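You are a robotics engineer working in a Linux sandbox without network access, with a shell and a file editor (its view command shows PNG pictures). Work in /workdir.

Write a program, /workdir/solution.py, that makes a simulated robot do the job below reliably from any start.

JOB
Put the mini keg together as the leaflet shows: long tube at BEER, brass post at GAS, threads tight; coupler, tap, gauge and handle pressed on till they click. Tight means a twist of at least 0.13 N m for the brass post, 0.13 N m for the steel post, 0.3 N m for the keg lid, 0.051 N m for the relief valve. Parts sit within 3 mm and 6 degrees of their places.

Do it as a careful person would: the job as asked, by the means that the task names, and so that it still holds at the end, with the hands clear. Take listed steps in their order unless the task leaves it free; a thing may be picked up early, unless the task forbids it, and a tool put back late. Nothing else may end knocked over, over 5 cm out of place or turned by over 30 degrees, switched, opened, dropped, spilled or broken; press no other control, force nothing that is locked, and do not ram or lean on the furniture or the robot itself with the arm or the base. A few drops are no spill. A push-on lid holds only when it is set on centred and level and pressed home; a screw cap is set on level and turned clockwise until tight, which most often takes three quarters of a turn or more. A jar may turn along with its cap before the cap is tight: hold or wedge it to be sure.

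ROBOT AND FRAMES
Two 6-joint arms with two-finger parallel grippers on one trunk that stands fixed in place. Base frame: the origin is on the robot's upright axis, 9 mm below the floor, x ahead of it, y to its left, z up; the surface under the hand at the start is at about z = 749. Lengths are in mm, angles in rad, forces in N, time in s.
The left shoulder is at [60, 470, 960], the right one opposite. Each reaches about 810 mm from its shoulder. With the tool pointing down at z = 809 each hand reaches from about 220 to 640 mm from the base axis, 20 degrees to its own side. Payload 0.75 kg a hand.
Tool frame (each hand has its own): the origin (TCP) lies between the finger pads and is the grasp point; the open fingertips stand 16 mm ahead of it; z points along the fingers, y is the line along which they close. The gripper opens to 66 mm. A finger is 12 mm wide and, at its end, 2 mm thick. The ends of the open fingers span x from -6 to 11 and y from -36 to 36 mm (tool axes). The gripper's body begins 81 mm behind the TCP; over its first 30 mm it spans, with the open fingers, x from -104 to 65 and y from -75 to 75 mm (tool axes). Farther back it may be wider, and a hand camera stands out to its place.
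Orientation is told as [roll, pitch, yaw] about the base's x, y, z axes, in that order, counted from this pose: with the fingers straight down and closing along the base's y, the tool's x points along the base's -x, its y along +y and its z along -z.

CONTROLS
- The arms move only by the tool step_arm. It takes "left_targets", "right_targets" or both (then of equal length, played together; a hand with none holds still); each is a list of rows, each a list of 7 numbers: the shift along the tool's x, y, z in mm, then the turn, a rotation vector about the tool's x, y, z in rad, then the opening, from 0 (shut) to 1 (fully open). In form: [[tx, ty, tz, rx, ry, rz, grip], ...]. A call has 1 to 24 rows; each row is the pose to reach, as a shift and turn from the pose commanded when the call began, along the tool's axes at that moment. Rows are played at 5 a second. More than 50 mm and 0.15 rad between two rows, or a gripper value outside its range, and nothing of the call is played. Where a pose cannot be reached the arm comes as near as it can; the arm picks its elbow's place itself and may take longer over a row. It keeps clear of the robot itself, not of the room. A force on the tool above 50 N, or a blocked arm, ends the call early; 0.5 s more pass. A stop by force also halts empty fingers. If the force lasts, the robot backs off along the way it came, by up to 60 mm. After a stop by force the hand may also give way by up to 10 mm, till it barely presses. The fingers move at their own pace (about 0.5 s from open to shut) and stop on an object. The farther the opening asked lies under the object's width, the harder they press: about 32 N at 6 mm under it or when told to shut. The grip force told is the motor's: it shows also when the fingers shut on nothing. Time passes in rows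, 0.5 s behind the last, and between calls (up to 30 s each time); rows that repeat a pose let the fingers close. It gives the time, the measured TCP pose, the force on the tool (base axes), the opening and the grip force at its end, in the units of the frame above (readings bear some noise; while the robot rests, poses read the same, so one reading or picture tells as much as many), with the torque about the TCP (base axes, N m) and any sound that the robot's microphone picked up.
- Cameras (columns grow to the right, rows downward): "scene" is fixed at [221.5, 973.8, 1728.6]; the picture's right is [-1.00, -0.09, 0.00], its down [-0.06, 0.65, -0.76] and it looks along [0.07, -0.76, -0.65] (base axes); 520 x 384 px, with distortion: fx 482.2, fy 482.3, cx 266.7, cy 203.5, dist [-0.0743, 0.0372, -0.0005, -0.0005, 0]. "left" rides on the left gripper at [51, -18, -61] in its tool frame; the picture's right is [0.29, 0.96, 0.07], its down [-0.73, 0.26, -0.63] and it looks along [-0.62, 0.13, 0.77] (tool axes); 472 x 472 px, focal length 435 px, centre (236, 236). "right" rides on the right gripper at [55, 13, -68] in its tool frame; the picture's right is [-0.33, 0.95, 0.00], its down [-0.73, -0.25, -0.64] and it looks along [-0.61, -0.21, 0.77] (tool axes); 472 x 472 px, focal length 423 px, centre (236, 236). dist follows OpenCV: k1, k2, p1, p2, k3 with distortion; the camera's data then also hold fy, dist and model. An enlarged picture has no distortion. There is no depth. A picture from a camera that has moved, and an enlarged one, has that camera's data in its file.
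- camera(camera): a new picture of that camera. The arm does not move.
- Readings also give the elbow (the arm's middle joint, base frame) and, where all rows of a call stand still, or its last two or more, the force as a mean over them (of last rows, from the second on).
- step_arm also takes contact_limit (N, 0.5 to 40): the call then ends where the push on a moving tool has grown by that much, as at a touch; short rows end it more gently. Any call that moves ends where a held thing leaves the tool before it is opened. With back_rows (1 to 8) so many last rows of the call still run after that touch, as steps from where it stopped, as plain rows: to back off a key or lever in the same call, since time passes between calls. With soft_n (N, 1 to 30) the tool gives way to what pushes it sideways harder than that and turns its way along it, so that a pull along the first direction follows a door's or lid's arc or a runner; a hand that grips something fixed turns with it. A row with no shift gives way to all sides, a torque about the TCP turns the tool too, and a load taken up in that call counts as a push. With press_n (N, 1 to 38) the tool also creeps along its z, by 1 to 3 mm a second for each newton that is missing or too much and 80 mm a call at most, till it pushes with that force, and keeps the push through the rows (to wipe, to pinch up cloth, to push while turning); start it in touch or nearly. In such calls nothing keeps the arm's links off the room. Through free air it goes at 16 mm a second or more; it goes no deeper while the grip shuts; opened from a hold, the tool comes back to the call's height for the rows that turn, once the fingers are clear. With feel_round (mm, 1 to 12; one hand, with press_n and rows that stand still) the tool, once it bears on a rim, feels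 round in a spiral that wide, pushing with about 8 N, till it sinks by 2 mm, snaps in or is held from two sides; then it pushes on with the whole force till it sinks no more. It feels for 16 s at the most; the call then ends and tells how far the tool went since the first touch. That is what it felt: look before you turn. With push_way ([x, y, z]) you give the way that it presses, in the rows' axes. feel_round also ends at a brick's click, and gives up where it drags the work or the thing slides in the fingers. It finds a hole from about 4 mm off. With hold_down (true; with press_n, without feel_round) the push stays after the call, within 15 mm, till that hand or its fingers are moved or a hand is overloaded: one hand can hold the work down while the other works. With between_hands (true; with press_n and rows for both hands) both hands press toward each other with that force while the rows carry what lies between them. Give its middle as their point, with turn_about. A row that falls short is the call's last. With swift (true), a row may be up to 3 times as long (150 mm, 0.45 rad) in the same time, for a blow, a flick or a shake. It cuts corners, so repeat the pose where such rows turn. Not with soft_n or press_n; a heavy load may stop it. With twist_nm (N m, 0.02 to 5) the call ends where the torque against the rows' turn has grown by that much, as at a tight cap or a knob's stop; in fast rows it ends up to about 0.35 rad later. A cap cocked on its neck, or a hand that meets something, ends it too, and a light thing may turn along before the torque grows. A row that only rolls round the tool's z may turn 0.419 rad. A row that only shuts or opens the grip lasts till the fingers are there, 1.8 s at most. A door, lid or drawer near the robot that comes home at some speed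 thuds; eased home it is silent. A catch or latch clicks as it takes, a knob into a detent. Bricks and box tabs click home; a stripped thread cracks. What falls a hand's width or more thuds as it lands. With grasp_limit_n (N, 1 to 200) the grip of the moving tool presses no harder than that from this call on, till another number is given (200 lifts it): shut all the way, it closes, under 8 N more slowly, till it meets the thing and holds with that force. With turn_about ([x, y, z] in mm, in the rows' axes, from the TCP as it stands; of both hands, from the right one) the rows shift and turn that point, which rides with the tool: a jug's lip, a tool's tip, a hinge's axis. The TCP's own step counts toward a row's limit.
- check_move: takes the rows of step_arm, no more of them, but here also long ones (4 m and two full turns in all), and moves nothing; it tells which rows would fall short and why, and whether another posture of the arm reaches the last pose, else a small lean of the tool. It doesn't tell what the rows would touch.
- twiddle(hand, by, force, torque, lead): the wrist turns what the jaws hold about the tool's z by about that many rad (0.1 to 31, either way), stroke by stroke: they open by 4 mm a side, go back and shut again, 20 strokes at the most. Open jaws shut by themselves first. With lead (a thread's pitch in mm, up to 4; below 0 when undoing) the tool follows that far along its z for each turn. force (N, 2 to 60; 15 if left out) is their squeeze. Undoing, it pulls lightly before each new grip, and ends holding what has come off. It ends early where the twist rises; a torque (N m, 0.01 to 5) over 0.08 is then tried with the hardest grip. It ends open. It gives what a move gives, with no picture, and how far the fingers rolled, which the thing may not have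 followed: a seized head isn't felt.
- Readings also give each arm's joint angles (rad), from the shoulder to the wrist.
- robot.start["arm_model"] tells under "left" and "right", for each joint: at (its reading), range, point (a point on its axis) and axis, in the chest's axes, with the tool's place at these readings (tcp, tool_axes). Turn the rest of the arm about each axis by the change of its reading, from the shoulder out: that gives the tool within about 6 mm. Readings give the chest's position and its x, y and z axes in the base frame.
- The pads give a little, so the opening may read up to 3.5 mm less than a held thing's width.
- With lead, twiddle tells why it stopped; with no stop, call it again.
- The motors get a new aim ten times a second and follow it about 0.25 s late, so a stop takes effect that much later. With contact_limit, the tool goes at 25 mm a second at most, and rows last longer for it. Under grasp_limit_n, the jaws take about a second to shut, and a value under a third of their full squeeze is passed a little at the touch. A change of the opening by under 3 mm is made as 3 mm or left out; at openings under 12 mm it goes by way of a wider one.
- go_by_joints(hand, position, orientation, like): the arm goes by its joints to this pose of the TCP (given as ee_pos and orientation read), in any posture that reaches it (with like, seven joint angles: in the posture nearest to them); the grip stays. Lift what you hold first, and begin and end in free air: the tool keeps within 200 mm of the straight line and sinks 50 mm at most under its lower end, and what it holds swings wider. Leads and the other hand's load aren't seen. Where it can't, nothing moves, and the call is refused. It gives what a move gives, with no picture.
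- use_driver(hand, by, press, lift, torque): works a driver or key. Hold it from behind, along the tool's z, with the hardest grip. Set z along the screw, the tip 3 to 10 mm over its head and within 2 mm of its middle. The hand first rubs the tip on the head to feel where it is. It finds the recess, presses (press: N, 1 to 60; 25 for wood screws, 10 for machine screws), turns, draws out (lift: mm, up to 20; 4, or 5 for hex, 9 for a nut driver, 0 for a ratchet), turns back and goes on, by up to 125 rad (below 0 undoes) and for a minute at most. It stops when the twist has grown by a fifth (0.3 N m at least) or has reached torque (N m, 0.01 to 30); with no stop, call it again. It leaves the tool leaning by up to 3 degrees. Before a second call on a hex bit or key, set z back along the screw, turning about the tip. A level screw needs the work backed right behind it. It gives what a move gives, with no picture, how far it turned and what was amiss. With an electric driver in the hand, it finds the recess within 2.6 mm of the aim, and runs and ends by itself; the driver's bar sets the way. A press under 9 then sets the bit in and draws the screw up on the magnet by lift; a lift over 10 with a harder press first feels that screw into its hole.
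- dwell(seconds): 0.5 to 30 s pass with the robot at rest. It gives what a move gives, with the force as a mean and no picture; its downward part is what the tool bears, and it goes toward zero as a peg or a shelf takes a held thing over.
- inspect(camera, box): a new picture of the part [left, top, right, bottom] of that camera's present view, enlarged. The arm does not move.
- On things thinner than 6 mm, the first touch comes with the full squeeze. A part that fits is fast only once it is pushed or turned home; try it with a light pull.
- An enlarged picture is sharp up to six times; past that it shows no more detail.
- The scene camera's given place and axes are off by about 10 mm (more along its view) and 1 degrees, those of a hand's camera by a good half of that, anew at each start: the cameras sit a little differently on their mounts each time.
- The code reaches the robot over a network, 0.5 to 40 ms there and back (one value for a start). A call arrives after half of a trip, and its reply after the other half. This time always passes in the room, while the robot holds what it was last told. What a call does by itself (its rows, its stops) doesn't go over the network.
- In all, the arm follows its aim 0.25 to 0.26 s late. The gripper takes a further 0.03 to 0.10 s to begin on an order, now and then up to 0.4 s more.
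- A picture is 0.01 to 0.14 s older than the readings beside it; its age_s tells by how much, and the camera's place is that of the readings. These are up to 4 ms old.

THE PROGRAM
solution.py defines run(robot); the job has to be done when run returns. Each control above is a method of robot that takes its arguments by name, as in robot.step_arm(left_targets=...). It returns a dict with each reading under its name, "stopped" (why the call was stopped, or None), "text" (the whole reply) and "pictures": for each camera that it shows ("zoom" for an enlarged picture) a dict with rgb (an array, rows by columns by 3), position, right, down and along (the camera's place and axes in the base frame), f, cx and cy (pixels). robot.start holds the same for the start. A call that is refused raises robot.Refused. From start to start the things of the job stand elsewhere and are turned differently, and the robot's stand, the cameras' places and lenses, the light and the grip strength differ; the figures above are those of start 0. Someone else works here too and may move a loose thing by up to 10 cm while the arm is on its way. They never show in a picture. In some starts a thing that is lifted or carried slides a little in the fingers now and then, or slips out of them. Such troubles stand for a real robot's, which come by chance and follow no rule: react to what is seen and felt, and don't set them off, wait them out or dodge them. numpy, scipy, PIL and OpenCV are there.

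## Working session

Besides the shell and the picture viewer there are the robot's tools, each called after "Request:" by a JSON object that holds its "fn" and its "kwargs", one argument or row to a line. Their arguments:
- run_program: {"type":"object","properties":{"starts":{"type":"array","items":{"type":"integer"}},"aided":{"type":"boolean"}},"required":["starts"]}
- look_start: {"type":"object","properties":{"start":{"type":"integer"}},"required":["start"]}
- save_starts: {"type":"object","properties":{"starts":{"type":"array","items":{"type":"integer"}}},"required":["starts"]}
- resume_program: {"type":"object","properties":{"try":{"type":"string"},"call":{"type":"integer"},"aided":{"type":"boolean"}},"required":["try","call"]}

Start 0 reads:
clock: 0.0
left_ee_pos: [340.5, 96.7, 1040.1]
left_orientation: [0.007, 0.009, 0.0]
left_contact_force: [-0.3, 0.2, 0.0]
left_torque: [-0.01, -0.04, 0.0]
left_grip_width: 66.0
left_grasp_force: 0.1
left_joint angles: [0.925, 0.394, 0.0, 1.093, 0.003, 1.667, 0.923]
left_elbow: [162.1, 333.7, 1213.8]
right_ee_pos: [314.3, -163.2, 1080.7]
right_orientation: [-0.009, 0.007, 0.0]
right_contact_force: [0.2, -0.8, 1.3]
right_torque: [-0.04, -0.03, 0.02]
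right_grip_width: 66.0
right_grasp_force: 0.0
right_joint angles: [0.878, 0.147, 0.0, 1.316, 0.0, 1.689, 0.878]
right_elbow: [126.1, -391.0, 1248.0]
chest position: [0.3, -0.1, 960.0]
chest axes: [[1.0, 0.0, 0.0], [0.0, 1.0, 0.0], [0.0, 0.0, 1.0]]
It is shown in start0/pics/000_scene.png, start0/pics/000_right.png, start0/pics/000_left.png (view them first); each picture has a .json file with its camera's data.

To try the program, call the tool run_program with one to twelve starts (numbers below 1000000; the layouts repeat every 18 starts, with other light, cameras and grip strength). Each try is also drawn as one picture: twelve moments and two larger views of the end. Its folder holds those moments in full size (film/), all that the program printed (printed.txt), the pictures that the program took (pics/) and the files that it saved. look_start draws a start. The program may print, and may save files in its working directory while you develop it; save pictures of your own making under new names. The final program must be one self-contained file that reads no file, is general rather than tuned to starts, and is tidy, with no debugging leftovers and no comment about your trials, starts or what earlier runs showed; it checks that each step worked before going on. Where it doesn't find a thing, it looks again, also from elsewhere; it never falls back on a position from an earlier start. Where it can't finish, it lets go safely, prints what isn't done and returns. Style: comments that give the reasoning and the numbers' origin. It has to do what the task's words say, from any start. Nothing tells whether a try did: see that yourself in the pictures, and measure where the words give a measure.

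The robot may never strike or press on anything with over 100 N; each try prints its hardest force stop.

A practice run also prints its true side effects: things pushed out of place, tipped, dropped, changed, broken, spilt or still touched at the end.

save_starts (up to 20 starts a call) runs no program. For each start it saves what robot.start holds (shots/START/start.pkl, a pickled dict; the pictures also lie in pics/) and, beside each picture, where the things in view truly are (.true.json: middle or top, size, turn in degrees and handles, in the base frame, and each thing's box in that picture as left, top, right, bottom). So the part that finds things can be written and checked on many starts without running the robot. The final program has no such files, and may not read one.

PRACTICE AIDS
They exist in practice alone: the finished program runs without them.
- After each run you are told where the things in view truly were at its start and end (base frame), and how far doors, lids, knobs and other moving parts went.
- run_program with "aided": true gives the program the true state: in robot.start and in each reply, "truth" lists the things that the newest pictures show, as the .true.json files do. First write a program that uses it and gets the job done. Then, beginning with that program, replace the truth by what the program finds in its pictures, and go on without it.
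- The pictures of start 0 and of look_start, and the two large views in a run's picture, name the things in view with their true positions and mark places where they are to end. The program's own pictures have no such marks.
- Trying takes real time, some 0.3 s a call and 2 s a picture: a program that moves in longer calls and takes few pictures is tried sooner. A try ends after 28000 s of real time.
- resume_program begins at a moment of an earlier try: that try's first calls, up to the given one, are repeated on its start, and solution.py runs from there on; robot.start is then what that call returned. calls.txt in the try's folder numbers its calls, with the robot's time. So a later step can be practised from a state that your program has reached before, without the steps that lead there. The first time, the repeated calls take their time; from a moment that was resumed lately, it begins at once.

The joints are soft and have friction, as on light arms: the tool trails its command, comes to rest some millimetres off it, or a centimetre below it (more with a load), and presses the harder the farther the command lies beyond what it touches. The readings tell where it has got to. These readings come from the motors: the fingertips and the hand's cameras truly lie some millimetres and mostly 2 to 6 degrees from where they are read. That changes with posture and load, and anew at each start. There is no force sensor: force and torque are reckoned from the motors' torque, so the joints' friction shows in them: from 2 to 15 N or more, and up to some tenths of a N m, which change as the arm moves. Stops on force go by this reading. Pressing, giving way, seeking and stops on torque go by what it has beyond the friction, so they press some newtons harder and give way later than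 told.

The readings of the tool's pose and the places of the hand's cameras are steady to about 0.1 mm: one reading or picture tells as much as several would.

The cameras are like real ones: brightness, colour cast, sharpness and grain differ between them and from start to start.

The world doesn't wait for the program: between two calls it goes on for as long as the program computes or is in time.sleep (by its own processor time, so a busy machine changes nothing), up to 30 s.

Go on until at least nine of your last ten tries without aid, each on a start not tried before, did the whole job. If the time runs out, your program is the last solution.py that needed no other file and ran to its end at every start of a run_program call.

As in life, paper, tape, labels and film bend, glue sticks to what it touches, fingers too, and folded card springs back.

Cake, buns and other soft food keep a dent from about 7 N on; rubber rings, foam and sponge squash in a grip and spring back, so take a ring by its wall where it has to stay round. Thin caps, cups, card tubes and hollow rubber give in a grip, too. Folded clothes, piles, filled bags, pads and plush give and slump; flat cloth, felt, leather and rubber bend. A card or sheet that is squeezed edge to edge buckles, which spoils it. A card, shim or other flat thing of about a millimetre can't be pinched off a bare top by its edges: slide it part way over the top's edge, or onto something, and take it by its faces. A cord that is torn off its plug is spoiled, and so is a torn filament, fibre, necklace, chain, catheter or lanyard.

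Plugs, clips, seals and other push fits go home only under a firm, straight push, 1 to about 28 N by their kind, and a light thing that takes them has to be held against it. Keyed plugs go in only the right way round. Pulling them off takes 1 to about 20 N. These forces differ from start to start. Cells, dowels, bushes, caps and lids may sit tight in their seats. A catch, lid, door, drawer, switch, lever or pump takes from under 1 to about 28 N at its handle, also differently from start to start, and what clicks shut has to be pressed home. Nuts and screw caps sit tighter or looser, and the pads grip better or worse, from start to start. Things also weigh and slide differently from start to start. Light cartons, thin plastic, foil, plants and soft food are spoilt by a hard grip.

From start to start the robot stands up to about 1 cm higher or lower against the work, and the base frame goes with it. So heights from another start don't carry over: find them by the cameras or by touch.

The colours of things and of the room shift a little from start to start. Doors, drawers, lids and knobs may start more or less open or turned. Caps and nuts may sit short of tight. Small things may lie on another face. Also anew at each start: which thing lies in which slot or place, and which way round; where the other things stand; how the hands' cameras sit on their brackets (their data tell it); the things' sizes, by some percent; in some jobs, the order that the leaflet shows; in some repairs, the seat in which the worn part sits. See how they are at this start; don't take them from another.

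```bash
cd /workdir; ls -laR . | head -50; cat start0/pics/*.json; nproc; free -g; python3 -c "import cv2, scipy, numpy; print(cv2.__version__, scipy.__version__, numpy.__version__)"; python3 --version; pip list 2>/dev/null
```

```text
.:
total 16
drwxr-xr-x  4 agent agent 4096 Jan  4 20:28 .
drwxr-xr-x 22 root  root  4096 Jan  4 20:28 ..
drwxr-xr-x  2 agent agent 4096 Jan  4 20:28 pics
drwxr-xr-x  3 agent agent 4096 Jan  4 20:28 start0

./pics:
total 8
drwxr-xr-x 2 agent agent 4096 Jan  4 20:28 .
drwxr-xr-x 4 agent agent 4096 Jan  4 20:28 ..

./start0:
total 12
drwxr-xr-x 3 agent agent 4096 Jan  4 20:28 .
drwxr-xr-x 4 agent agent 4096 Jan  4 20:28 ..
drwxr-xr-x 2 agent agent 4096 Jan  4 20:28 pics

./start0/pics:
total 872
drwxr-xr-x 2 agent agent   4096 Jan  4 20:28 .
drwxr-xr-x 3 agent agent   4096 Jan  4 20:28 ..
-rw-r--r-- 1 agent agent    194 Jan  1  1970 000_left.json
-rw-r--r-- 1 agent agent 278945 Jan  1  1970 000_left.png
-rw-r--r-- 1 agent agent    195 Jan  1  1970 000_right.json
-rw-r--r-- 1 agent agent 274950 Jan  1  1970 000_right.png
-rw-r--r-- 1 agent agent    276 Jan  1  1970 000_scene.json
-rw-r--r-- 1 agent agent 309654 Jan  1  1970 000_scene.png
{"position": [290.1, 76.9, 1103.0], "right": [-0.288, 0.956, -0.0546], "down": [0.7327, 0.2567, 0.6303], "along": [0.6167, 0.1416, -0.7744], "f": 434.8, "cx": 236.0, "cy": 236.0, "age_s": 0.032}{"position": [259.8, -147.8, 1148.1], "right": [0.326, 0.9454, -0.0038], "down": [0.7297, -0.249, 0.6368], "along": [0.601, -0.2104, -0.771], "f": 422.7, "cx": 236.0, "cy": 236.0, "age_s": 0.036}{"position": [221.5, 973.8, 1728.6], "right": [-0.9962, -0.0871, 0.0], "down": [-0.0564, 0.6451, -0.762], "along": [0.0664, -0.7591, -0.6475], "f": 482.2, "cx": 266.7, "cy": 203.5, "fy": 482.3, "dist": [-0.0743, 0.0372, -0.0005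, -0.0005, 0], "model": "radial", "age_s": 0.083}2
               total        used        free      shared  buff/cache   available
Mem:               3           0           3           0           0           3
Swap:              0           0           0
4.12.0 1.16.1 2.3.5
Python 3.13.15
```

View /workdir/start0/pics/000_scene.png

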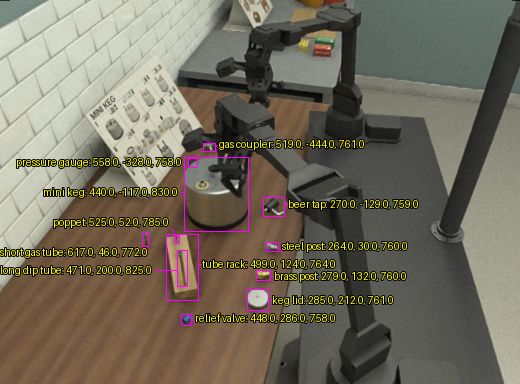

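View /workdir/start0/pics/000_left.png

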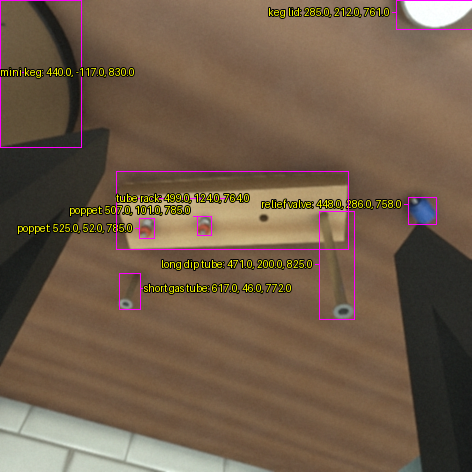

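View /workdir/start0/pics/000_right.png

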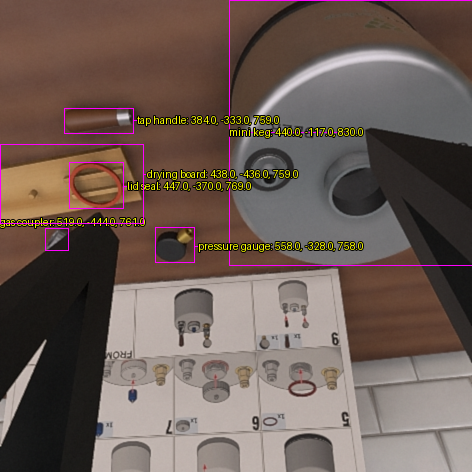

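Request:
{"fn": "save_starts", "kwargs": {
  "starts": [0,1,2,3,4,5,6,7,8,9,10,11,12,13,14,15,16,17]
}}

```text
shots/0: start.pkl, pics/000_scene.true.json, pics/000_right.true.json, pics/000_left.true.json
shots/1: start.pkl, pics/000_scene.true.json, pics/000_right.true.json, pics/000_left.true.json
shots/2: start.pkl, pics/000_scene.true.json, pics/000_right.true.json, pics/000_left.true.json
shots/3: start.pkl, pics/000_scene.true.json, pics/000_right.true.json, pics/000_left.true.json
shots/4: start.pkl, pics/000_scene.true.json, pics/000_right.true.json, pics/000_left.true.json
shots/5: start.pkl, pics/000_scene.true.json, pics/000_right.true.json, pics/000_left.true.json
shots/6: start.pkl, pics/000_scene.true.json, pics/000_right.true.json, pics/000_left.true.json
shots/7: start.pkl, pics/000_scene.true.json, pics/000_right.true.json, pics/000_left.true.json
shots/8: start.pkl, pics/000_scene.true.json, pics/000_right.true.json, pics/000_left.true.json
shots/9: start.pkl, pics/000_scene.true.json, pics/000_right.true.json, pics/000_left.true.json
shots/10: start.pkl, pics/000_scene.true.json, pics/000_right.true.json, pics/000_left.true.json
shots/11: start.pkl, pics/000_scene.true.json, pics/000_right.true.json, pics/000_left.true.json
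shots/12: start.pkl, pics/000_scene.true.json, pics/000_right.true.json, pics/000_left.true.json
shots/13: start.pkl, pics/000_scene.true.json, pics/000_right.true.json, pics/000_left.true.json
shots/14: start.pkl, pics/000_scene.true.json, pics/000_right.true.json, pics/000_left.true.json
shots/15: start.pkl, pics/000_scene.true.json, pics/000_right.true.json, pics/000_left.true.json
shots/16: start.pkl, pics/000_scene.true.json, pics/000_right.true.json, pics/000_left.true.json
shots/17: start.pkl, pics/000_scene.true.json, pics/000_right.true.json, pics/000_left.true.json
```

Request:
{"fn": "look_start", "kwargs": {
  "start": 1
}}

```text
clock: 0.0
left_ee_pos: [347.9, 66.2, 1009.9]
left_orientation: [0.014, 0.009, -0.002]
left_contact_force: [0.2, 0.2, 1.1]
left_torque: [-0.04, -0.01, 0.01]
left_grip_width: 66.0
left_grasp_force: 0.1
left_joint angles: [0.951, 0.517, 0.0, 0.993, 0.0, 1.648, 0.949]
left_elbow: [176.1, 307.2, 1191.0]
right_ee_pos: [291.2, -201.9, 1110.0]
right_orientation: [-0.009, 0.007, 0.002]
right_contact_force: [0.7, 0.3, 0.0]
right_torque: [-0.02, -0.05, 0.02]
right_grip_width: 66.0
right_grasp_force: 0.1
right_joint angles: [0.859, 0.003, 0.0, 1.4, 0.0, 1.751, 0.857]
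right_elbow: [99.0, -423.9, 1260.0]
chest position: [0.1, -0.1, 959.8]
chest axes: [[1.0, 0.0, 0.0], [0.0, 1.0, 0.0], [0.0, 0.0, 1.0]]
pictures: runs/002_start1/pics/000_scene.png, runs/002_start1/pics/000_right.png, runs/002_start1/pics/000_left.png
```

```bash
cd /workdir; ls -R shots/0; for c in scene left right; do echo; echo $c; cat shots/0/pics/000_$c.true.json; done; python3 -c "
import pickle
d=pickle.load(open('shots/0/start.pkl','rb'))
for k,v in d.items():
    if k=='pictures':
        for c,p in v.items(): print(c,{a:(b if a!='rgb' else b.shape) for a,b in p.items()})
    else: print(k,repr(v))
"
```

```text
shots/0:
pics
start.pkl

shots/0/pics:
000_left.json
000_left.png
000_left.true.json
000_right.json
000_right.png
000_right.true.json
000_scene.json
000_scene.png
000_scene.true.json

scene
{"time_s": 0.0, "things": [{"name": "mini keg", "centre": [440.0, -117.0, 830.0], "size": [183.0, 183.0, 161.0], "yaw": -115.0, "tilt": 0, "foot_top_z": [749.0, 910.0], "box": [184, 157, 248, 231]}, {"name": "short gas tube", "centre": [617.0, 46.0, 772.0], "size": [13.0, 13.0, 45.0], "yaw": -85.0, "tilt": 0, "foot_top_z": [749.0, 794.0], "box": [142, 232, 148, 246]}, {"name": "poppet", "centre": [507.0, 101.0, 785.0], "size": [11.0, 11.0, 26.0], "yaw": 74.0, "tilt": 0, "foot_top_z": [772.0, 798.0]}, {"name": "long dip tube", "centre": [471.0, 200.0, 825.0], "size": [13.0, 13.0, 143.0], "yaw": -150.0, "tilt": 0, "foot_top_z": [753.0, 896.0], "box": [177, 250, 187, 286]}, {"name": "poppet", "centre": [525.0, 52.0, 785.0], "size": [11.0, 11.0, 26.0], "yaw": 25.0, "tilt": 0, "foot_top_z": [772.0, 798.0], "box": [175, 236, 179, 243]}, {"name": "lid seal", "centre": [447.0, -370.0, 769.0], "size": [55.0, 55.0, 5.0], "yaw": -97.0, "tilt": 0, "foot_top_z": [766.0, 771.0]},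 {"name": "brass post", "centre": [279.0, 132.0, 760.0], "size": [21.0, 24.0, 32.0], "yaw": -163.0, "tilt": 90, "foot_top_z": [749.0, 770.0], "box": [256, 270, 270, 280]}, {"name": "gas coupler", "centre": [519.0, -444.0, 761.0], "size": [31.0, 44.0, 54.0], "yaw": 103.0, "tilt": 93, "foot_top_z": [739.0, 783.0], "box": [203, 143, 215, 151]}, {"name": "steel post", "centre": [264.0, 30.0, 760.0], "size": [21.0, 24.0, 32.0], "yaw": 171.0, "tilt": 90, "foot_top_z": [749.0, 770.0], "box": [266, 242, 278, 251]}, {"name": "beer tap", "centre": [270.0, -129.0, 759.0], "size": [31.0, 63.0, 54.0], "yaw": 132.0, "tilt": 94, "foot_top_z": [735.0, 783.0], "box": [263, 197, 284, 216]}, {"name": "keg lid", "centre": [285.0, 212.0, 761.0], "size": [55.0, 55.0, 24.0], "yaw": 82.0, "tilt": 0, "foot_top_z": [749.0, 773.0], "box": [247, 289, 268, 310]}, {"name": "relief valve", "centre": [448.0, 286.0, 758.0], "size": [18.0, 18.0, 25.0], "yaw": -124.0, "tilt": 90, "foot_top_z": [749.0, 767.0], "box": [181, 314, 191, 325]}, {"name": "pressure gauge", "centre": [558.0, -328.0, 758.0], "size": [38.0, 17.0, 54.0], "yaw": 26.0, "tilt": 90, "foot_top_z": [749.0, 766.0], "box": [188, 158, 197, 167]}, {"name": "tap handle", "centre": [384.0, -333.0, 759.0], "size": [23.0, 23.0, 63.0], "yaw": 155.0, "tilt": 86, "foot_top_z": [742.0, 776.0]}, {"name": "tube rack", "centre": [499.0, 124.0, 764.0], "size": [201.0, 57.0, 29.0], "yaw": -70.0, "tilt": 0, "foot_top_z": [749.0, 778.0], "box": [166, 234, 198, 300]}, {"name": "drying board", "centre": [438.0, -436.0, 759.0], "size": [210.0, 67.0, 19.0], "yaw": -97.0, "tilt": 0, "foot_top_z": [749.0, 768.0]}]}
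left
{"time_s": 0.0, "things": [{"name": "mini keg", "centre": [440.0, -117.0, 830.0], "size": [183.0, 183.0, 161.0], "yaw": -115.0, "tilt": 0, "foot_top_z": [749.0, 910.0], "box": [0, 0, 81, 147]}, {"name": "short gas tube", "centre": [617.0, 46.0, 772.0], "size": [13.0, 13.0, 45.0], "yaw": -85.0, "tilt": 0, "foot_top_z": [749.0, 794.0], "box": [119, 273, 140, 309]}, {"name": "poppet", "centre": [507.0, 101.0, 785.0], "size": [11.0, 11.0, 26.0], "yaw": 74.0, "tilt": 0, "foot_top_z": [772.0, 798.0], "box": [197, 216, 211, 235]}, {"name": "long dip tube", "centre": [471.0, 200.0, 825.0], "size": [13.0, 13.0, 143.0], "yaw": -150.0, "tilt": 0, "foot_top_z": [753.0, 896.0], "box": [319, 211, 354, 319]}, {"name": "poppet", "centre": [525.0, 52.0, 785.0], "size": [11.0, 11.0, 26.0], "yaw": 25.0, "tilt": 0, "foot_top_z": [772.0, 798.0], "box": [139, 218, 154, 238]}, {"name": "lid seal", "centre": [447.0, -370.0, 769.0], "size": [55.0, 55.0, 5.0], "yaw": -97.0, "tilt": 0, "foot_top_z": [766.0, 771.0]}, {"name": "brass post", "centre": [279.0, 132.0, 760.0], "size": [21.0, 24.0, 32.0], "yaw": -163.0, "tilt": 90, "foot_top_z": [749.0, 770.0]}, {"name": "gas coupler", "centre": [519.0, -444.0, 761.0], "size": [31.0, 44.0, 54.0], "yaw": 103.0, "tilt": 93, "foot_top_z": [739.0, 783.0]}, {"name": "steel post", "centre": [264.0, 30.0, 760.0], "size": [21.0, 24.0, 32.0], "yaw": 171.0, "tilt": 90, "foot_top_z": [749.0, 770.0]}, {"name": "beer tap", "centre": [270.0, -129.0, 759.0], "size": [31.0, 63.0, 54.0], "yaw": 132.0, "tilt": 94, "foot_top_z": [735.0, 783.0]}, {"name": "keg lid", "centre": [285.0, 212.0, 761.0], "size": [55.0, 55.0, 24.0], "yaw": 82.0, "tilt": 0, "foot_top_z": [749.0, 773.0], "box": [396, 0, 472, 29]}, {"name": "relief valve", "centre": [448.0, 286.0, 758.0], "size":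 [18.0, 18.0, 25.0], "yaw": -124.0, "tilt": 90, "foot_top_z": [749.0, 767.0], "box": [408, 197, 436, 224]}, {"name": "pressure gauge", "centre": [558.0, -328.0, 758.0], "size": [38.0, 17.0, 54.0], "yaw": 26.0, "tilt": 90, "foot_top_z": [749.0, 766.0]}, {"name": "tap handle", "centre": [384.0, -333.0, 759.0], "size": [23.0, 23.0, 63.0], "yaw": 155.0, "tilt": 86, "foot_top_z": [742.0, 776.0]}, {"name": "tube rack", "centre": [499.0, 124.0, 764.0], "size": [201.0, 57.0, 29.0], "yaw": -70.0, "tilt": 0, "foot_top_z": [749.0, 778.0], "box": [116, 171, 348, 249]}, {"name": "drying board", "centre": [438.0, -436.0, 759.0], "size": [210.0, 67.0, 19.0], "yaw": -97.0, "tilt": 0, "foot_top_z": [749.0, 768.0]}]}
right
{"time_s": 0.0, "things": [{"name": "mini keg", "centre": [440.0, -117.0, 830.0], "size": [183.0, 183.0, 161.0], "yaw": -115.0, "tilt": 0, "foot_top_z": [749.0, 910.0], "box": [229, 0, 472, 265]}, {"name": "short gas tube", "centre": [617.0, 46.0, 772.0], "size": [13.0, 13.0, 45.0], "yaw": -85.0, "tilt": 0, "foot_top_z": [749.0, 794.0]}, {"name": "poppet", "centre": [507.0, 101.0, 785.0], "size": [11.0, 11.0, 26.0], "yaw": 74.0, "tilt": 0, "foot_top_z": [772.0, 798.0]}, {"name": "long dip tube", "centre": [471.0, 200.0, 825.0], "size": [13.0, 13.0, 143.0], "yaw": -150.0, "tilt": 0, "foot_top_z": [753.0, 896.0]}, {"name": "poppet", "centre": [525.0, 52.0, 785.0], "size": [11.0, 11.0, 26.0], "yaw": 25.0, "tilt": 0, "foot_top_z": [772.0, 798.0]}, {"name": "lid seal", "centre": [447.0, -370.0, 769.0], "size": [55.0, 55.0, 5.0], "yaw": -97.0, "tilt": 0, "foot_top_z": [766.0, 771.0], "box": [69, 162, 123, 208]}, {"name": "brass post", "centre": [279.0, 132.0, 760.0], "size": [21.0, 24.0, 32.0], "yaw": -163.0, "tilt": 90, "foot_top_z": [749.0, 770.0]}, {"name": "gas coupler",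 "centre": [519.0, -444.0, 761.0], "size": [31.0, 44.0, 54.0], "yaw": 103.0, "tilt": 93, "foot_top_z": [739.0, 783.0], "box": [45, 228, 68, 250]}, {"name": "steel post", "centre": [264.0, 30.0, 760.0], "size": [21.0, 24.0, 32.0], "yaw": 171.0, "tilt": 90, "foot_top_z": [749.0, 770.0]}, {"name": "beer tap", "centre": [270.0, -129.0, 759.0], "size": [31.0, 63.0, 54.0], "yaw": 132.0, "tilt": 94, "foot_top_z": [735.0, 783.0]}, {"name": "keg lid", "centre": [285.0, 212.0, 761.0], "size": [55.0, 55.0, 24.0], "yaw": 82.0, "tilt": 0, "foot_top_z": [749.0, 773.0]}, {"name": "relief valve", "centre": [448.0, 286.0, 758.0], "size": [18.0, 18.0, 25.0], "yaw": -124.0, "tilt": 90, "foot_top_z": [749.0, 767.0]}, {"name": "pressure gauge", "centre": [558.0, -328.0, 758.0], "size": [38.0, 17.0, 54.0], "yaw": 26.0, "tilt": 90, "foot_top_z": [749.0, 766.0], "box": [155, 227, 194, 262]}, {"name": "tap handle", "centre": [384.0, -333.0, 759.0], "size": [23.0, 23.0, 63.0], "yaw": 155.0, "tilt": 86, "foot_top_z": [742.0, 776.0], "box": [64, 108, 133, 133]}, {"name": "tube rack", "centre": [499.0, 124.0, 764.0], "size": [201.0, 57.0, 29.0], "yaw": -70.0, "tilt": 0, "foot_top_z": [749.0, 778.0]}, {"name": "drying board", "centre": [438.0, -436.0, 759.0], "size": [210.0, 67.0, 19.0], "yaw": -97.0, "tilt": 0, "foot_top_z": [749.0, 768.0], "box": [0, 144, 143, 223]}]}stopped None
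text 'clock: 0.0\nleft_ee_pos: [340.5, 96.7, 1040.1]\nleft_orientation: [0.007, 0.009, 0.0]\nleft_contact_force: [-0.3, 0.2, 0.0]\nleft_torque: [-0.01, -0.04, 0.0]\nleft_grip_width: 66.0\nleft_grasp_force: 0.1\nleft_joint angles: [0.925, 0.394, 0.0, 1.093, 0.003, 1.667, 0.923]\nleft_elbow: [162.1, 333.7, 1213.8]\nright_ee_pos: [314.3, -163.2, 1080.7]\nright_orientation: [-0.009, 0.007, 0.0]\nright_contact_force: [0.2, -0.8, 1.3]\nright_torque: [-0.04, -0.03, 0.02]\nright_grip_width: 66.0\nright_grasp_force: 0.0\nright_joint angles: [0.878, 0.147, 0.0, 1.316, 0.0, 1.689, 0.878]\nright_elbow: [126.1, -391.0, 1248.0]\nchest position: [0.3, -0.1, 960.0]\nchest axes: [[1.0, 0.0, 0.0], [0.0, 1.0, 0.0], [0.0, 0.0, 1.0]]'
clock 0.0
left_ee_pos [340.5, 96.7, 1040.1]
left_orientation [0.007, 0.009, 0.0]
left_contact_force [-0.3, 0.2, 0.0]
left_torque [-0.01, -0.04, 0.0]
left_grip_width 66.0
left_grasp_force 0.1
left_joint angles [0.925, 0.394, 0.0, 1.093, 0.003, 1.667, 0.923]
left_elbow [162.1, 333.7, 1213.8]
right_ee_pos [314.3, -163.2, 1080.7]
right_orientation [-0.009, 0.007, 0.0]
right_contact_force [0.2, -0.8, 1.3]
right_torque [-0.04, -0.03, 0.02]
right_grip_width 66.0
right_grasp_force 0.0
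right_joint angles [0.878, 0.147, 0.0, 1.316, 0.0, 1.689, 0.878]
right_elbow [126.1, -391.0, 1248.0]
chest position [0.3, -0.1, 960.0]
chest axes [[1.0, 0.0, 0.0], [0.0, 1.0, 0.0], [0.0, 0.0, 1.0]]
scene {'position': array([ 221.5,  973.8, 1728.6]), 'right': array([-0.9962, -0.0871,  0.    ]), 'down': array([-0.0564,  0.6451, -0.762 ]), 'along': array([ 0.0664, -0.7591, -0.6475]), 'f': 482.2, 'cx': 266.7, 'cy': 203.5, 'fy': 482.3, 'dist': array([-0.0743,  0.0372, -0.0005, -0.0005,  0.    ]), 'model': 'radial', 'age_s': 0.083, 'rgb': (384, 520, 3)}
right {'position': array([ 259.8, -147.8, 1148.1]), 'right': array([ 0.326 ,  0.9454, -0.0038]), 'down': array([ 0.7297, -0.249 ,  0.6368]), 'along': array([ 0.601 , -0.2104, -0.771 ]), 'f': 422.7, 'cx': 236.0, 'cy': 236.0, 'age_s': 0.036, 'rgb': (472, 472, 3)}
left {'position': array([ 290.1,   76.9, 1103. ]), 'right': array([-0.288 ,  0.956 , -0.0546]), 'down': array([0.7327, 0.2567, 0.6303]), 'along': array([ 0.6167,  0.1416, -0.7744]), 'f': 434.8, 'cx': 236.0, 'cy': 236.0, 'age_s': 0.032, 'rgb': (472, 472, 3)}
arm_model {'left': {'at': [0.92502, 0.39375, 0.0, 1.09188, 0.00332, 1.66714, 0.9238], 'range': [[-3.05433, 3.05433], [-1.81514, 1.22173], [0.0, 0.0], [0.03491, 3.10669], [-3.05433, 3.05433], [-1.8326, 2.19911], [-3.05433, 3.05433]], 'point': [[60.0, 470.0, -48.1], [60.0, 470.0, 0.0], [60.0, 470.0, 0.0], [162.3, 334.2, 254.2], [282.3, 175.0, 271.2], [342.2, 95.5, 279.7], [341.3, 96.2, 175.0]], 'axis': [[0.0, 0.0, -1.0], [0.7986, 0.6018, 0.0], [0.0, 0.0, 0.0], [0.7986, 0.6018, 0.0], [-0.5996, 0.7957, -0.0851], [0.7988, 0.6016, -0.0032], [0.0093, -0.007, 0.9999]], 'slides': [False, False, False, False, False, False, False], 'tcp': [340.5, 96.9, 80.0], 'tool_axes': [[-1.0, 0.0007, 0.0085], [0.0007, 1.0, 0.007], [-0.0085,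 0.007, -0.9999]]}, 'right': {'at': [0.87842, 0.14661, 0.0, 1.31668, 0.0007, 1.69035, 0.8772], 'range': [[-3.05433, 3.05433], [-1.81514, 1.22173], [0.0, 0.0], [0.03491, 3.10669], [-3.05433, 3.05433], [-1.8326, 2.19911], [-3.05433, 3.05433]], 'point': [[60.0, -470.0, -48.0], [60.0, -470.0, 0.0], [60.0, -470.0, 0.0], [125.6, -390.9, 288.1], [252.5, -237.9, 309.6], [316.0, -161.4, 320.3], [315.1, -162.3, 215.6]], 'axis': [[0.0, 0.0, 1.0], [-0.7697, 0.6384, 0.0], [0.0, 0.0, 0.0], [-0.7697, 0.6384, 0.0], [0.6347, 0.7653, 0.1073], [-0.7698, 0.6383, 0.0007], [-0.0082, -0.0088, -0.9999]], 'slides': [False, False, False, False, False, False, False], 'tcp': [314.4, -163.1, 120.6], 'tool_axes': [[-1.0, -0.0005, 0.0074], [-0.0005, 1.0, -0.0088], [-0.0074, -0.0088, -0.9999]]}}
```

View /workdir/runs/002_start1/pics/000_scene.png

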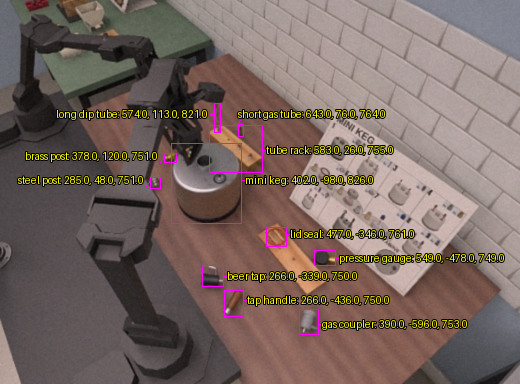

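```bash
cd /workdir; mkdir -p tools; cat > tools/lay.py <<'E'
import json,pickle,numpy as np,cv2
ims=[]
for s in range(18):
    T={}
    for c in ('scene','left','right'):
        for t in json.load(open(f'shots/{s}/pics/000_{c}.true.json'))['things']:
            T[(t['name'],tuple(t['centre']))]=t
    d=pickle.load(open(f'shots/{s}/start.pkl','rb'))
    print('---',s,d['pictures']['scene']['position'],d['pictures']['scene']['f'],d['left_ee_pos'],d['right_ee_pos'], d['pictures']['left']['f'], d['pictures']['right']['f'],d['pictures']['left']['rgb'].shape)
    for k in sorted(T):
        t=T[k]; print('  %-15s'%t['name'],t['centre'],t['size'],t['yaw'],t['tilt'],t['foot_top_z'], {a:b for a,b in t.items() if a not in('name','centre','size','yaw','tilt','foot_top_z','box')} or '')
E
python3 tools/lay.py | head -108
```

```text
--- 0 [ 221.5  973.8 1728.6] 482.2 [340.5, 96.7, 1040.1] [314.3, -163.2, 1080.7] 434.8 422.7 (472, 472, 3)
  beer tap        [270.0, -129.0, 759.0] [31.0, 63.0, 54.0] 132.0 94 [735.0, 783.0] 
  brass post      [279.0, 132.0, 760.0] [21.0, 24.0, 32.0] -163.0 90 [749.0, 770.0] 
  drying board    [438.0, -436.0, 759.0] [210.0, 67.0, 19.0] -97.0 0 [749.0, 768.0] 
  gas coupler     [519.0, -444.0, 761.0] [31.0, 44.0, 54.0] 103.0 93 [739.0, 783.0] 
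  keg lid         [285.0, 212.0, 761.0] [55.0, 55.0, 24.0] 82.0 0 [749.0, 773.0] 
  lid seal        [447.0, -370.0, 769.0] [55.0, 55.0, 5.0] -97.0 0 [766.0, 771.0] 
  long dip tube   [471.0, 200.0, 825.0] [13.0, 13.0, 143.0] -150.0 0 [753.0, 896.0] 
  mini keg        [440.0, -117.0, 830.0] [183.0, 183.0, 161.0] -115.0 0 [749.0, 910.0] 
  poppet          [507.0, 101.0, 785.0] [11.0, 11.0, 26.0] 74.0 0 [772.0, 798.0] 
  poppet          [525.0, 52.0, 785.0] [11.0, 11.0, 26.0] 25.0 0 [772.0, 798.0] 
  pressure gauge  [558.0, -328.0, 758.0] [38.0, 17.0, 54.0] 26.0 90 [749.0, 766.0] 
  relief valve    [448.0, 286.0, 758.0] [18.0, 18.0, 25.0] -124.0 90 [749.0, 767.0] 
  short gas tube  [617.0, 46.0, 772.0] [13.0, 13.0, 45.0] -85.0 0 [749.0, 794.0] 
  steel post      [264.0, 30.0, 760.0] [21.0, 24.0, 32.0] 171.0 90 [749.0, 770.0] 
  tap handle      [384.0, -333.0, 759.0] [23.0, 23.0, 63.0] 155.0 86 [742.0, 776.0] 
  tube rack       [499.0, 124.0, 764.0] [201.0, 57.0, 29.0] -70.0 0 [749.0, 778.0] 
--- 1 [  70.4 -780.8 1717.9] 388.6 [347.9, 66.2, 1009.9] [291.2, -201.9, 1110.0] 442.9 422.6 (472, 472, 3)
  beer tap        [266.0, -339.0, 750.0] [33.0, 68.0, 58.0] 38.0 94 [724.0, 776.0] 
  brass post      [378.0, 120.0, 751.0] [23.0, 26.0, 34.0] 166.0 90 [740.0, 762.0] 
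  gas coupler     [390.0, -596.0, 753.0] [33.0, 47.0, 58.0] -70.0 93 [729.0, 777.0] 
  keg lid         [420.0, 279.0, 753.0] [60.0, 60.0, 26.0] 59.0 0 [740.0, 766.0] 
  lid seal        [477.0, -346.0, 761.0] [60.0, 60.0, 5.0] -91.0 0 [758.0, 763.0] 
  long dip tube   [574.0, 113.0, 821.0] [14.0, 14.0, 154.0] 50.0 0 [744.0, 898.0] 
  mini keg        [402.0, -98.0, 826.0] [197.0, 197.0, 173.0] -84.0 0 [740.0, 913.0] 
  poppet          [585.0, 1.0, 778.0] [11.0, 11.0, 28.0] -24.0 0 [764.0, 792.0] 
  poppet          [591.0, -55.0, 778.0] [11.0, 11.0, 28.0] 49.0 0 [764.0, 792.0] 
  pressure gauge  [549.0, -478.0, 749.0] [41.0, 19.0, 58.0] -138.0 90 [740.0, 758.0] 
  relief valve    [406.0, 55.0, 750.0] [20.0, 20.0, 27.0] 114.0 90 [740.0, 759.0] 
  short gas tube  [643.0, 76.0, 764.0] [14.0, 14.0, 48.0] 89.0 0 [740.0, 788.0] 
  steel post      [285.0, 48.0, 751.0] [23.0, 26.0, 34.0] -103.0 90 [740.0, 762.0] 
  tap handle      [266.0, -436.0, 750.0] [25.0, 25.0, 68.0] 125.0 86 [732.0, 769.0] 
  tube rack       [583.0, 26.0, 755.0] [216.0, 62.0, 31.0] -84.0 0 [740.0, 771.0] 
--- 2 [-556.   347.9 1871.7] 487.1 [453.3, 345.9, 1035.9] [286.8, -44.5, 1039.5] 436.4 401.5 (472, 472, 3)
  beer tap        [296.0, -329.0, 742.0] [31.0, 63.0, 54.0] -23.0 94 [717.0, 766.0] 
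  brass post      [351.0, 130.0, 742.0] [21.0, 24.0, 32.0] -147.0 90 [732.0, 753.0] 
  drying board    [501.0, -235.0, 741.0] [211.0, 67.0, 19.0] -94.0 0 [732.0, 751.0] 
  gas coupler     [253.0, -197.0, 744.0] [31.0, 44.0, 54.0] 154.0 93 [722.0, 766.0] 
  lid seal        [506.0, -168.0, 751.0] [56.0, 56.0, 5.0] -94.0 0 [749.0, 754.0] 
  long dip tube   [467.0, 380.0, 807.0] [13.0, 13.0, 144.0] 155.0 0 [736.0, 879.0] 
  mini keg        [411.0, -19.0, 812.0] [184.0, 184.0, 161.0] -140.0 0 [732.0, 892.0] 
  pressure gauge  [270.0, 281.0, 740.0] [38.0, 17.0, 54.0] -55.0 90 [732.0, 749.0] 
  relief valve    [521.0, -306.0, 750.0] [18.0, 18.0, 25.0] -67.0 90 [741.0, 759.0] 
  short gas tube  [456.0, 328.0, 758.0] [13.0, 13.0, 45.0] -140.0 0 [736.0, 780.0] 
  steel post      [297.0, 156.0, 742.0] [21.0, 24.0, 32.0] -178.0 90 [732.0, 753.0] 
  tap handle      [490.0, -418.0, 741.0] [23.0, 23.0, 63.0] -20.0 86 [724.0, 759.0] 
  tube rack       [450.0, 300.0, 746.0] [201.0, 57.0, 29.0] -102.0 0 [732.0, 760.0] 
--- 3 [ 370.7 -826.9 1461.8] 401.6 [275.4, 91.7, 1054.6] [325.3, -140.4, 1023.7] 432.3 445.0 (472, 472, 3)
  beer tap        [320.0, -139.0, 760.0] [34.0, 70.0, 60.0] -30.0 94 [733.0, 787.0] 
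  brass post      [322.0, 40.0, 760.0] [24.0, 27.0, 35.0] -82.0 90 [749.0, 772.0] 
  drying board    [514.0, -292.0, 759.0] [235.0, 75.0, 21.0] -77.0 0 [749.0, 770.0] 
  gas coupler     [644.0, -375.0, 762.0] [34.0, 49.0, 60.0] -92.0 93 [738.0, 787.0] 
  keg lid         [539.0, 455.0, 762.0] [62.0, 62.0, 27.0] 109.0 0 [749.0, 775.0] 
  lid seal        [497.0, -219.0, 771.0] [62.0, 62.0, 5.0] -77.0 0 [768.0, 773.0] 
  long dip tube   [530.0, 340.0, 833.0] [15.0, 15.0, 161.0] 154.0 0 [753.0, 914.0] 
  mini keg        [530.0, 7.0, 839.0] [205.0, 205.0, 180.0] 52.0 0 [749.0, 929.0] 
  poppet          [520.0, 164.0, 789.0] [12.0, 12.0, 29.0] -31.0 0 [774.0, 803.0] 
  poppet          [523.0, 223.0, 789.0] [12.0, 12.0, 29.0] -32.0 0 [774.0, 803.0] 
  pressure gauge  [384.0, -234.0, 758.0] [43.0, 19.0, 60.0] -19.0 90 [749.0, 768.0] 
  relief valve    [394.0, 242.0, 759.0] [20.0, 20.0, 28.0] -60.0 90 [749.0, 769.0] 
  short gas tube  [607.0, 233.0, 774.0] [15.0, 15.0, 50.0] -171.0 0 [749.0, 799.0] 
  steel post      [344.0, 253.0, 760.0] [24.0, 27.0, 35.0] -81.0 90 [749.0, 772.0] 
  tap handle      [452.0, -369.0, 760.0] [26.0, 26.0, 71.0] -119.0 86 [740.0, 779.0] 
  tube rack       [525.0, 250.0, 765.0] [225.0, 64.0, 32.0] -93.0 0 [749.0, 781.0] 
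--- 4 [-201.3 -748.6 1824.9] 491.9 [312.0, 168.4, 1090.6] [341.3, -92.4, 998.5] 424.7 403.7 (472, 472, 3)
  beer tap        [581.0, -227.0, 741.0] [31.0, 65.0, 55.0] 82.0 94 [717.0, 766.0] 
  brass post      [400.0, 331.0, 742.0] [22.0, 25.0, 32.0] 146.0 90 [731.0, 753.0] 
  drying board    [489.0, -228.0, 741.0] [216.0, 69.0, 20.0] -88.0 0 [731.0, 751.0] 
  gas coupler     [458.0, -403.0, 744.0] [31.0, 45.0, 55.0] -2.0 93 [721.0, 766.0] 
  keg lid         [289.0, 404.0, 744.0] [57.0, 57.0, 25.0] 165.0 0 [731.0, 756.0] 
  lid seal        [486.0, -159.0, 751.0] [57.0, 57.0, 5.0] -88.0 0 [749.0, 754.0] 
  long dip tube   [463.0, 382.0, 809.0] [13.0, 13.0, 147.0] -6.0 0 [735.0, 883.0] 
  mini keg        [507.0, 41.0, 814.0] [189.0, 189.0, 165.0] -4.0 0 [731.0, 896.0] 
  poppet          [493.0, 278.0, 768.0] [11.0, 11.0, 27.0] -135.0 0 [755.0, 781.0] 
  poppet          [508.0, 226.0, 768.0] [11.0, 11.0, 27.0] 69.0 0 [755.0, 781.0] 
  pressure gauge  [565.0, -409.0, 740.0] [39.0, 18.0, 55.0] -141.0 90 [731.0, 749.0] 
  relief valve    [437.0, 480.0, 741.0] [19.0, 19.0, 26.0] 175.0 90 [731.0, 750.0] 
  short gas tube  [546.0, 306.0, 754.0] [13.0, 13.0, 46.0] -67.0 0 [731.0, 777.0] 
  steel post      [326.0, 141.0, 742.0] [22.0, 25.0, 32.0] -68.0 90 [731.0, 753.0] 
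  tap handle      [411.0, -267.0, 741.0] [24.0, 24.0, 65.0] -58.0 86 [724.0, 759.0] 
  tube rack       [486.0, 302.0, 746.0] [206.0, 59.0, 29.0] -74.0 0 [731.0, 761.0] 
--- 5 [ -78.6  312.5 2175.1] 487.1 [299.1, 190.4, 1106.5] [282.8, -64.9, 1083.5] 433.8 395.3 (472, 472, 3)
  beer tap        [337.0, -323.0, 748.0] [33.0, 69.0, 59.0] -23.0 94 [721.0, 774.0] 
  brass post      [459.0, 320.0, 748.0] [23.0, 27.0, 34.0] -123.0 90 [737.0, 760.0] 
  drying board    [401.0, -139.0, 747.0] [230.0, 73.0, 21.0] -99.0 0 [737.0, 758.0] 
  gas coupler     [258.0, -29.0, 750.0] [33.0, 48.0, 59.0] -165.0 93 [726.0, 774.0] 
  keg lid         [283.0, 521.0, 750.0] [61.0, 61.0, 26.0] 162.0 0 [737.0, 763.0] 
  lid seal        [413.0, -66.0, 758.0] [61.0, 61.0, 5.0] -99.0 0 [756.0, 761.0] 
  long dip tube   [630.0, 409.0, 819.0] [14.0, 14.0, 157.0] 53.0 0 [741.0, 898.0] 
  mini keg        [319.0, 143.0, 825.0] [201.0, 201.0, 176.0] -105.0 0 [737.0, 912.0] 
  poppet          [570.0, 248.0, 776.0] [11.0, 11.0, 28.0] -50.0 0 [762.0, 790.0] 
  poppet          [590.0, 301.0, 776.0] [11.0, 11.0, 28.0] -106.0 0 [762.0, 790.0] 
  pressure gauge  [338.0, -110.0, 746.0] [42.0, 19.0, 59.0] 74.0 90 [737.0, 756.0] 
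  relief valve    [256.0, 336.0, 747.0] [20.0, 20.0, 27.0] -4.0 90 [737.0, 757.0] 
  short gas tube  [305.0, 414.0, 761.0] [14.0, 14.0, 49.0] 95.0 0 [737.0, 786.0] 
  steel post      [457.0, 424.0, 748.0] [23.0, 27.0, 34.0] 66.0 90 [737.0, 760.0] 
  tap handle      [485.0, -157.0, 748.0] [25.0, 25.0, 69.0] -169.0 86 [729.0, 766.0] 
--- 6 [ -37.  -888.8 1430. ] 384.8 [347.7, 69.3, 1012.4] [399.7, -289.0, 1058.6] 390.7 393.0 (472, 472, 3)
  beer tap        [316.0, -262.0, 753.0] [33.0, 67.0, 57.0] 151.0 94 [727.0, 779.0] 
  brass post      [310.0, 89.0, 753.0] [22.0, 26.0, 34.0] 19.0 90 [742.0, 765.0] 
  drying board    [533.0, -444.0, 752.0] [225.0, 72.0, 20.0] -93.0 0 [742.0, 763.0] 
  gas coupler     [416.0, -289.0, 755.0] [33.0, 47.0, 57.0] -106.0 93 [732.0, 779.0] 
  keg lid         [345.0, 282.0, 755.0] [59.0, 59.0, 26.0] 112.0 0 [742.0, 768.0] 
  lid seal        [537.0, -373.0, 763.0] [59.0, 59.0, 5.0] -93.0 0 [761.0, 766.0] 
  long dip tube   [571.0, 241.0, 823.0] [14.0, 14.0, 153.0] -124.0 0 [746.0, 900.0] 
  mini keg        [397.0, -79.0, 828.0] [196.0, 196.0, 172.0] -3.0 0 [742.0, 914.0] 
  poppet          [562.0, 73.0, 781.0] [11.0, 11.0, 28.0] -177.0 0 [767.0, 794.0] 
  poppet          [565.0, 129.0, 781.0] [11.0, 11.0, 28.0] 128.0 0 [767.0, 794.0] Traceback (most recent call last):
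  File "/workdir/tools/lay.py", line 11, in <module>
    t=T[k]; print('  %-15s'%t['name'],t['centre'],t['size'],t['yaw'],t['tilt'],t['foot_top_z'], {a:b for a,b in t.items() if a not in('name','centre','size','yaw','tilt','foot_top_z','box')} or '')
            ~~~~~^^^^^^^^^^^^^^^^^^^^^^^^^^^^^^^^^^^^^^^^^^^^^^^^^^^^^^^^^^^^^^^^^^^^^^^^^^^^^^^^^^^^^^^^^^^^^^^^^^^^^^^^^^^^^^^^^^^^^^^^^^^^^^^^^^^^^^^^^^^^^^^^^^^^^^^^^^^^^^^^^^^^^^^^^^^^^^^^^^^^
BrokenPipeError: [Errno 32] Broken pipe
```

```bash
cd /workdir; cat > tools/mont.py <<'E'
import pickle,numpy as np,cv2
ims=[pickle.load(open(f'shots/{s}/start.pkl','rb'))['pictures']['scene']['rgb'] for s in range(18)]
print(set(i.shape for i in ims))
for k in range(2):
    m=np.vstack([np.hstack([cv2.resize(i,(520,384)) for i in ims[k*9+r*3:k*9+r*3+3]]) for r in range(3)])
    cv2.imwrite(f'/tmp/m{k}.png',m[:,:,::-1])
E
python3 tools/mont.py
```

```text
{(384, 520, 3)}
```

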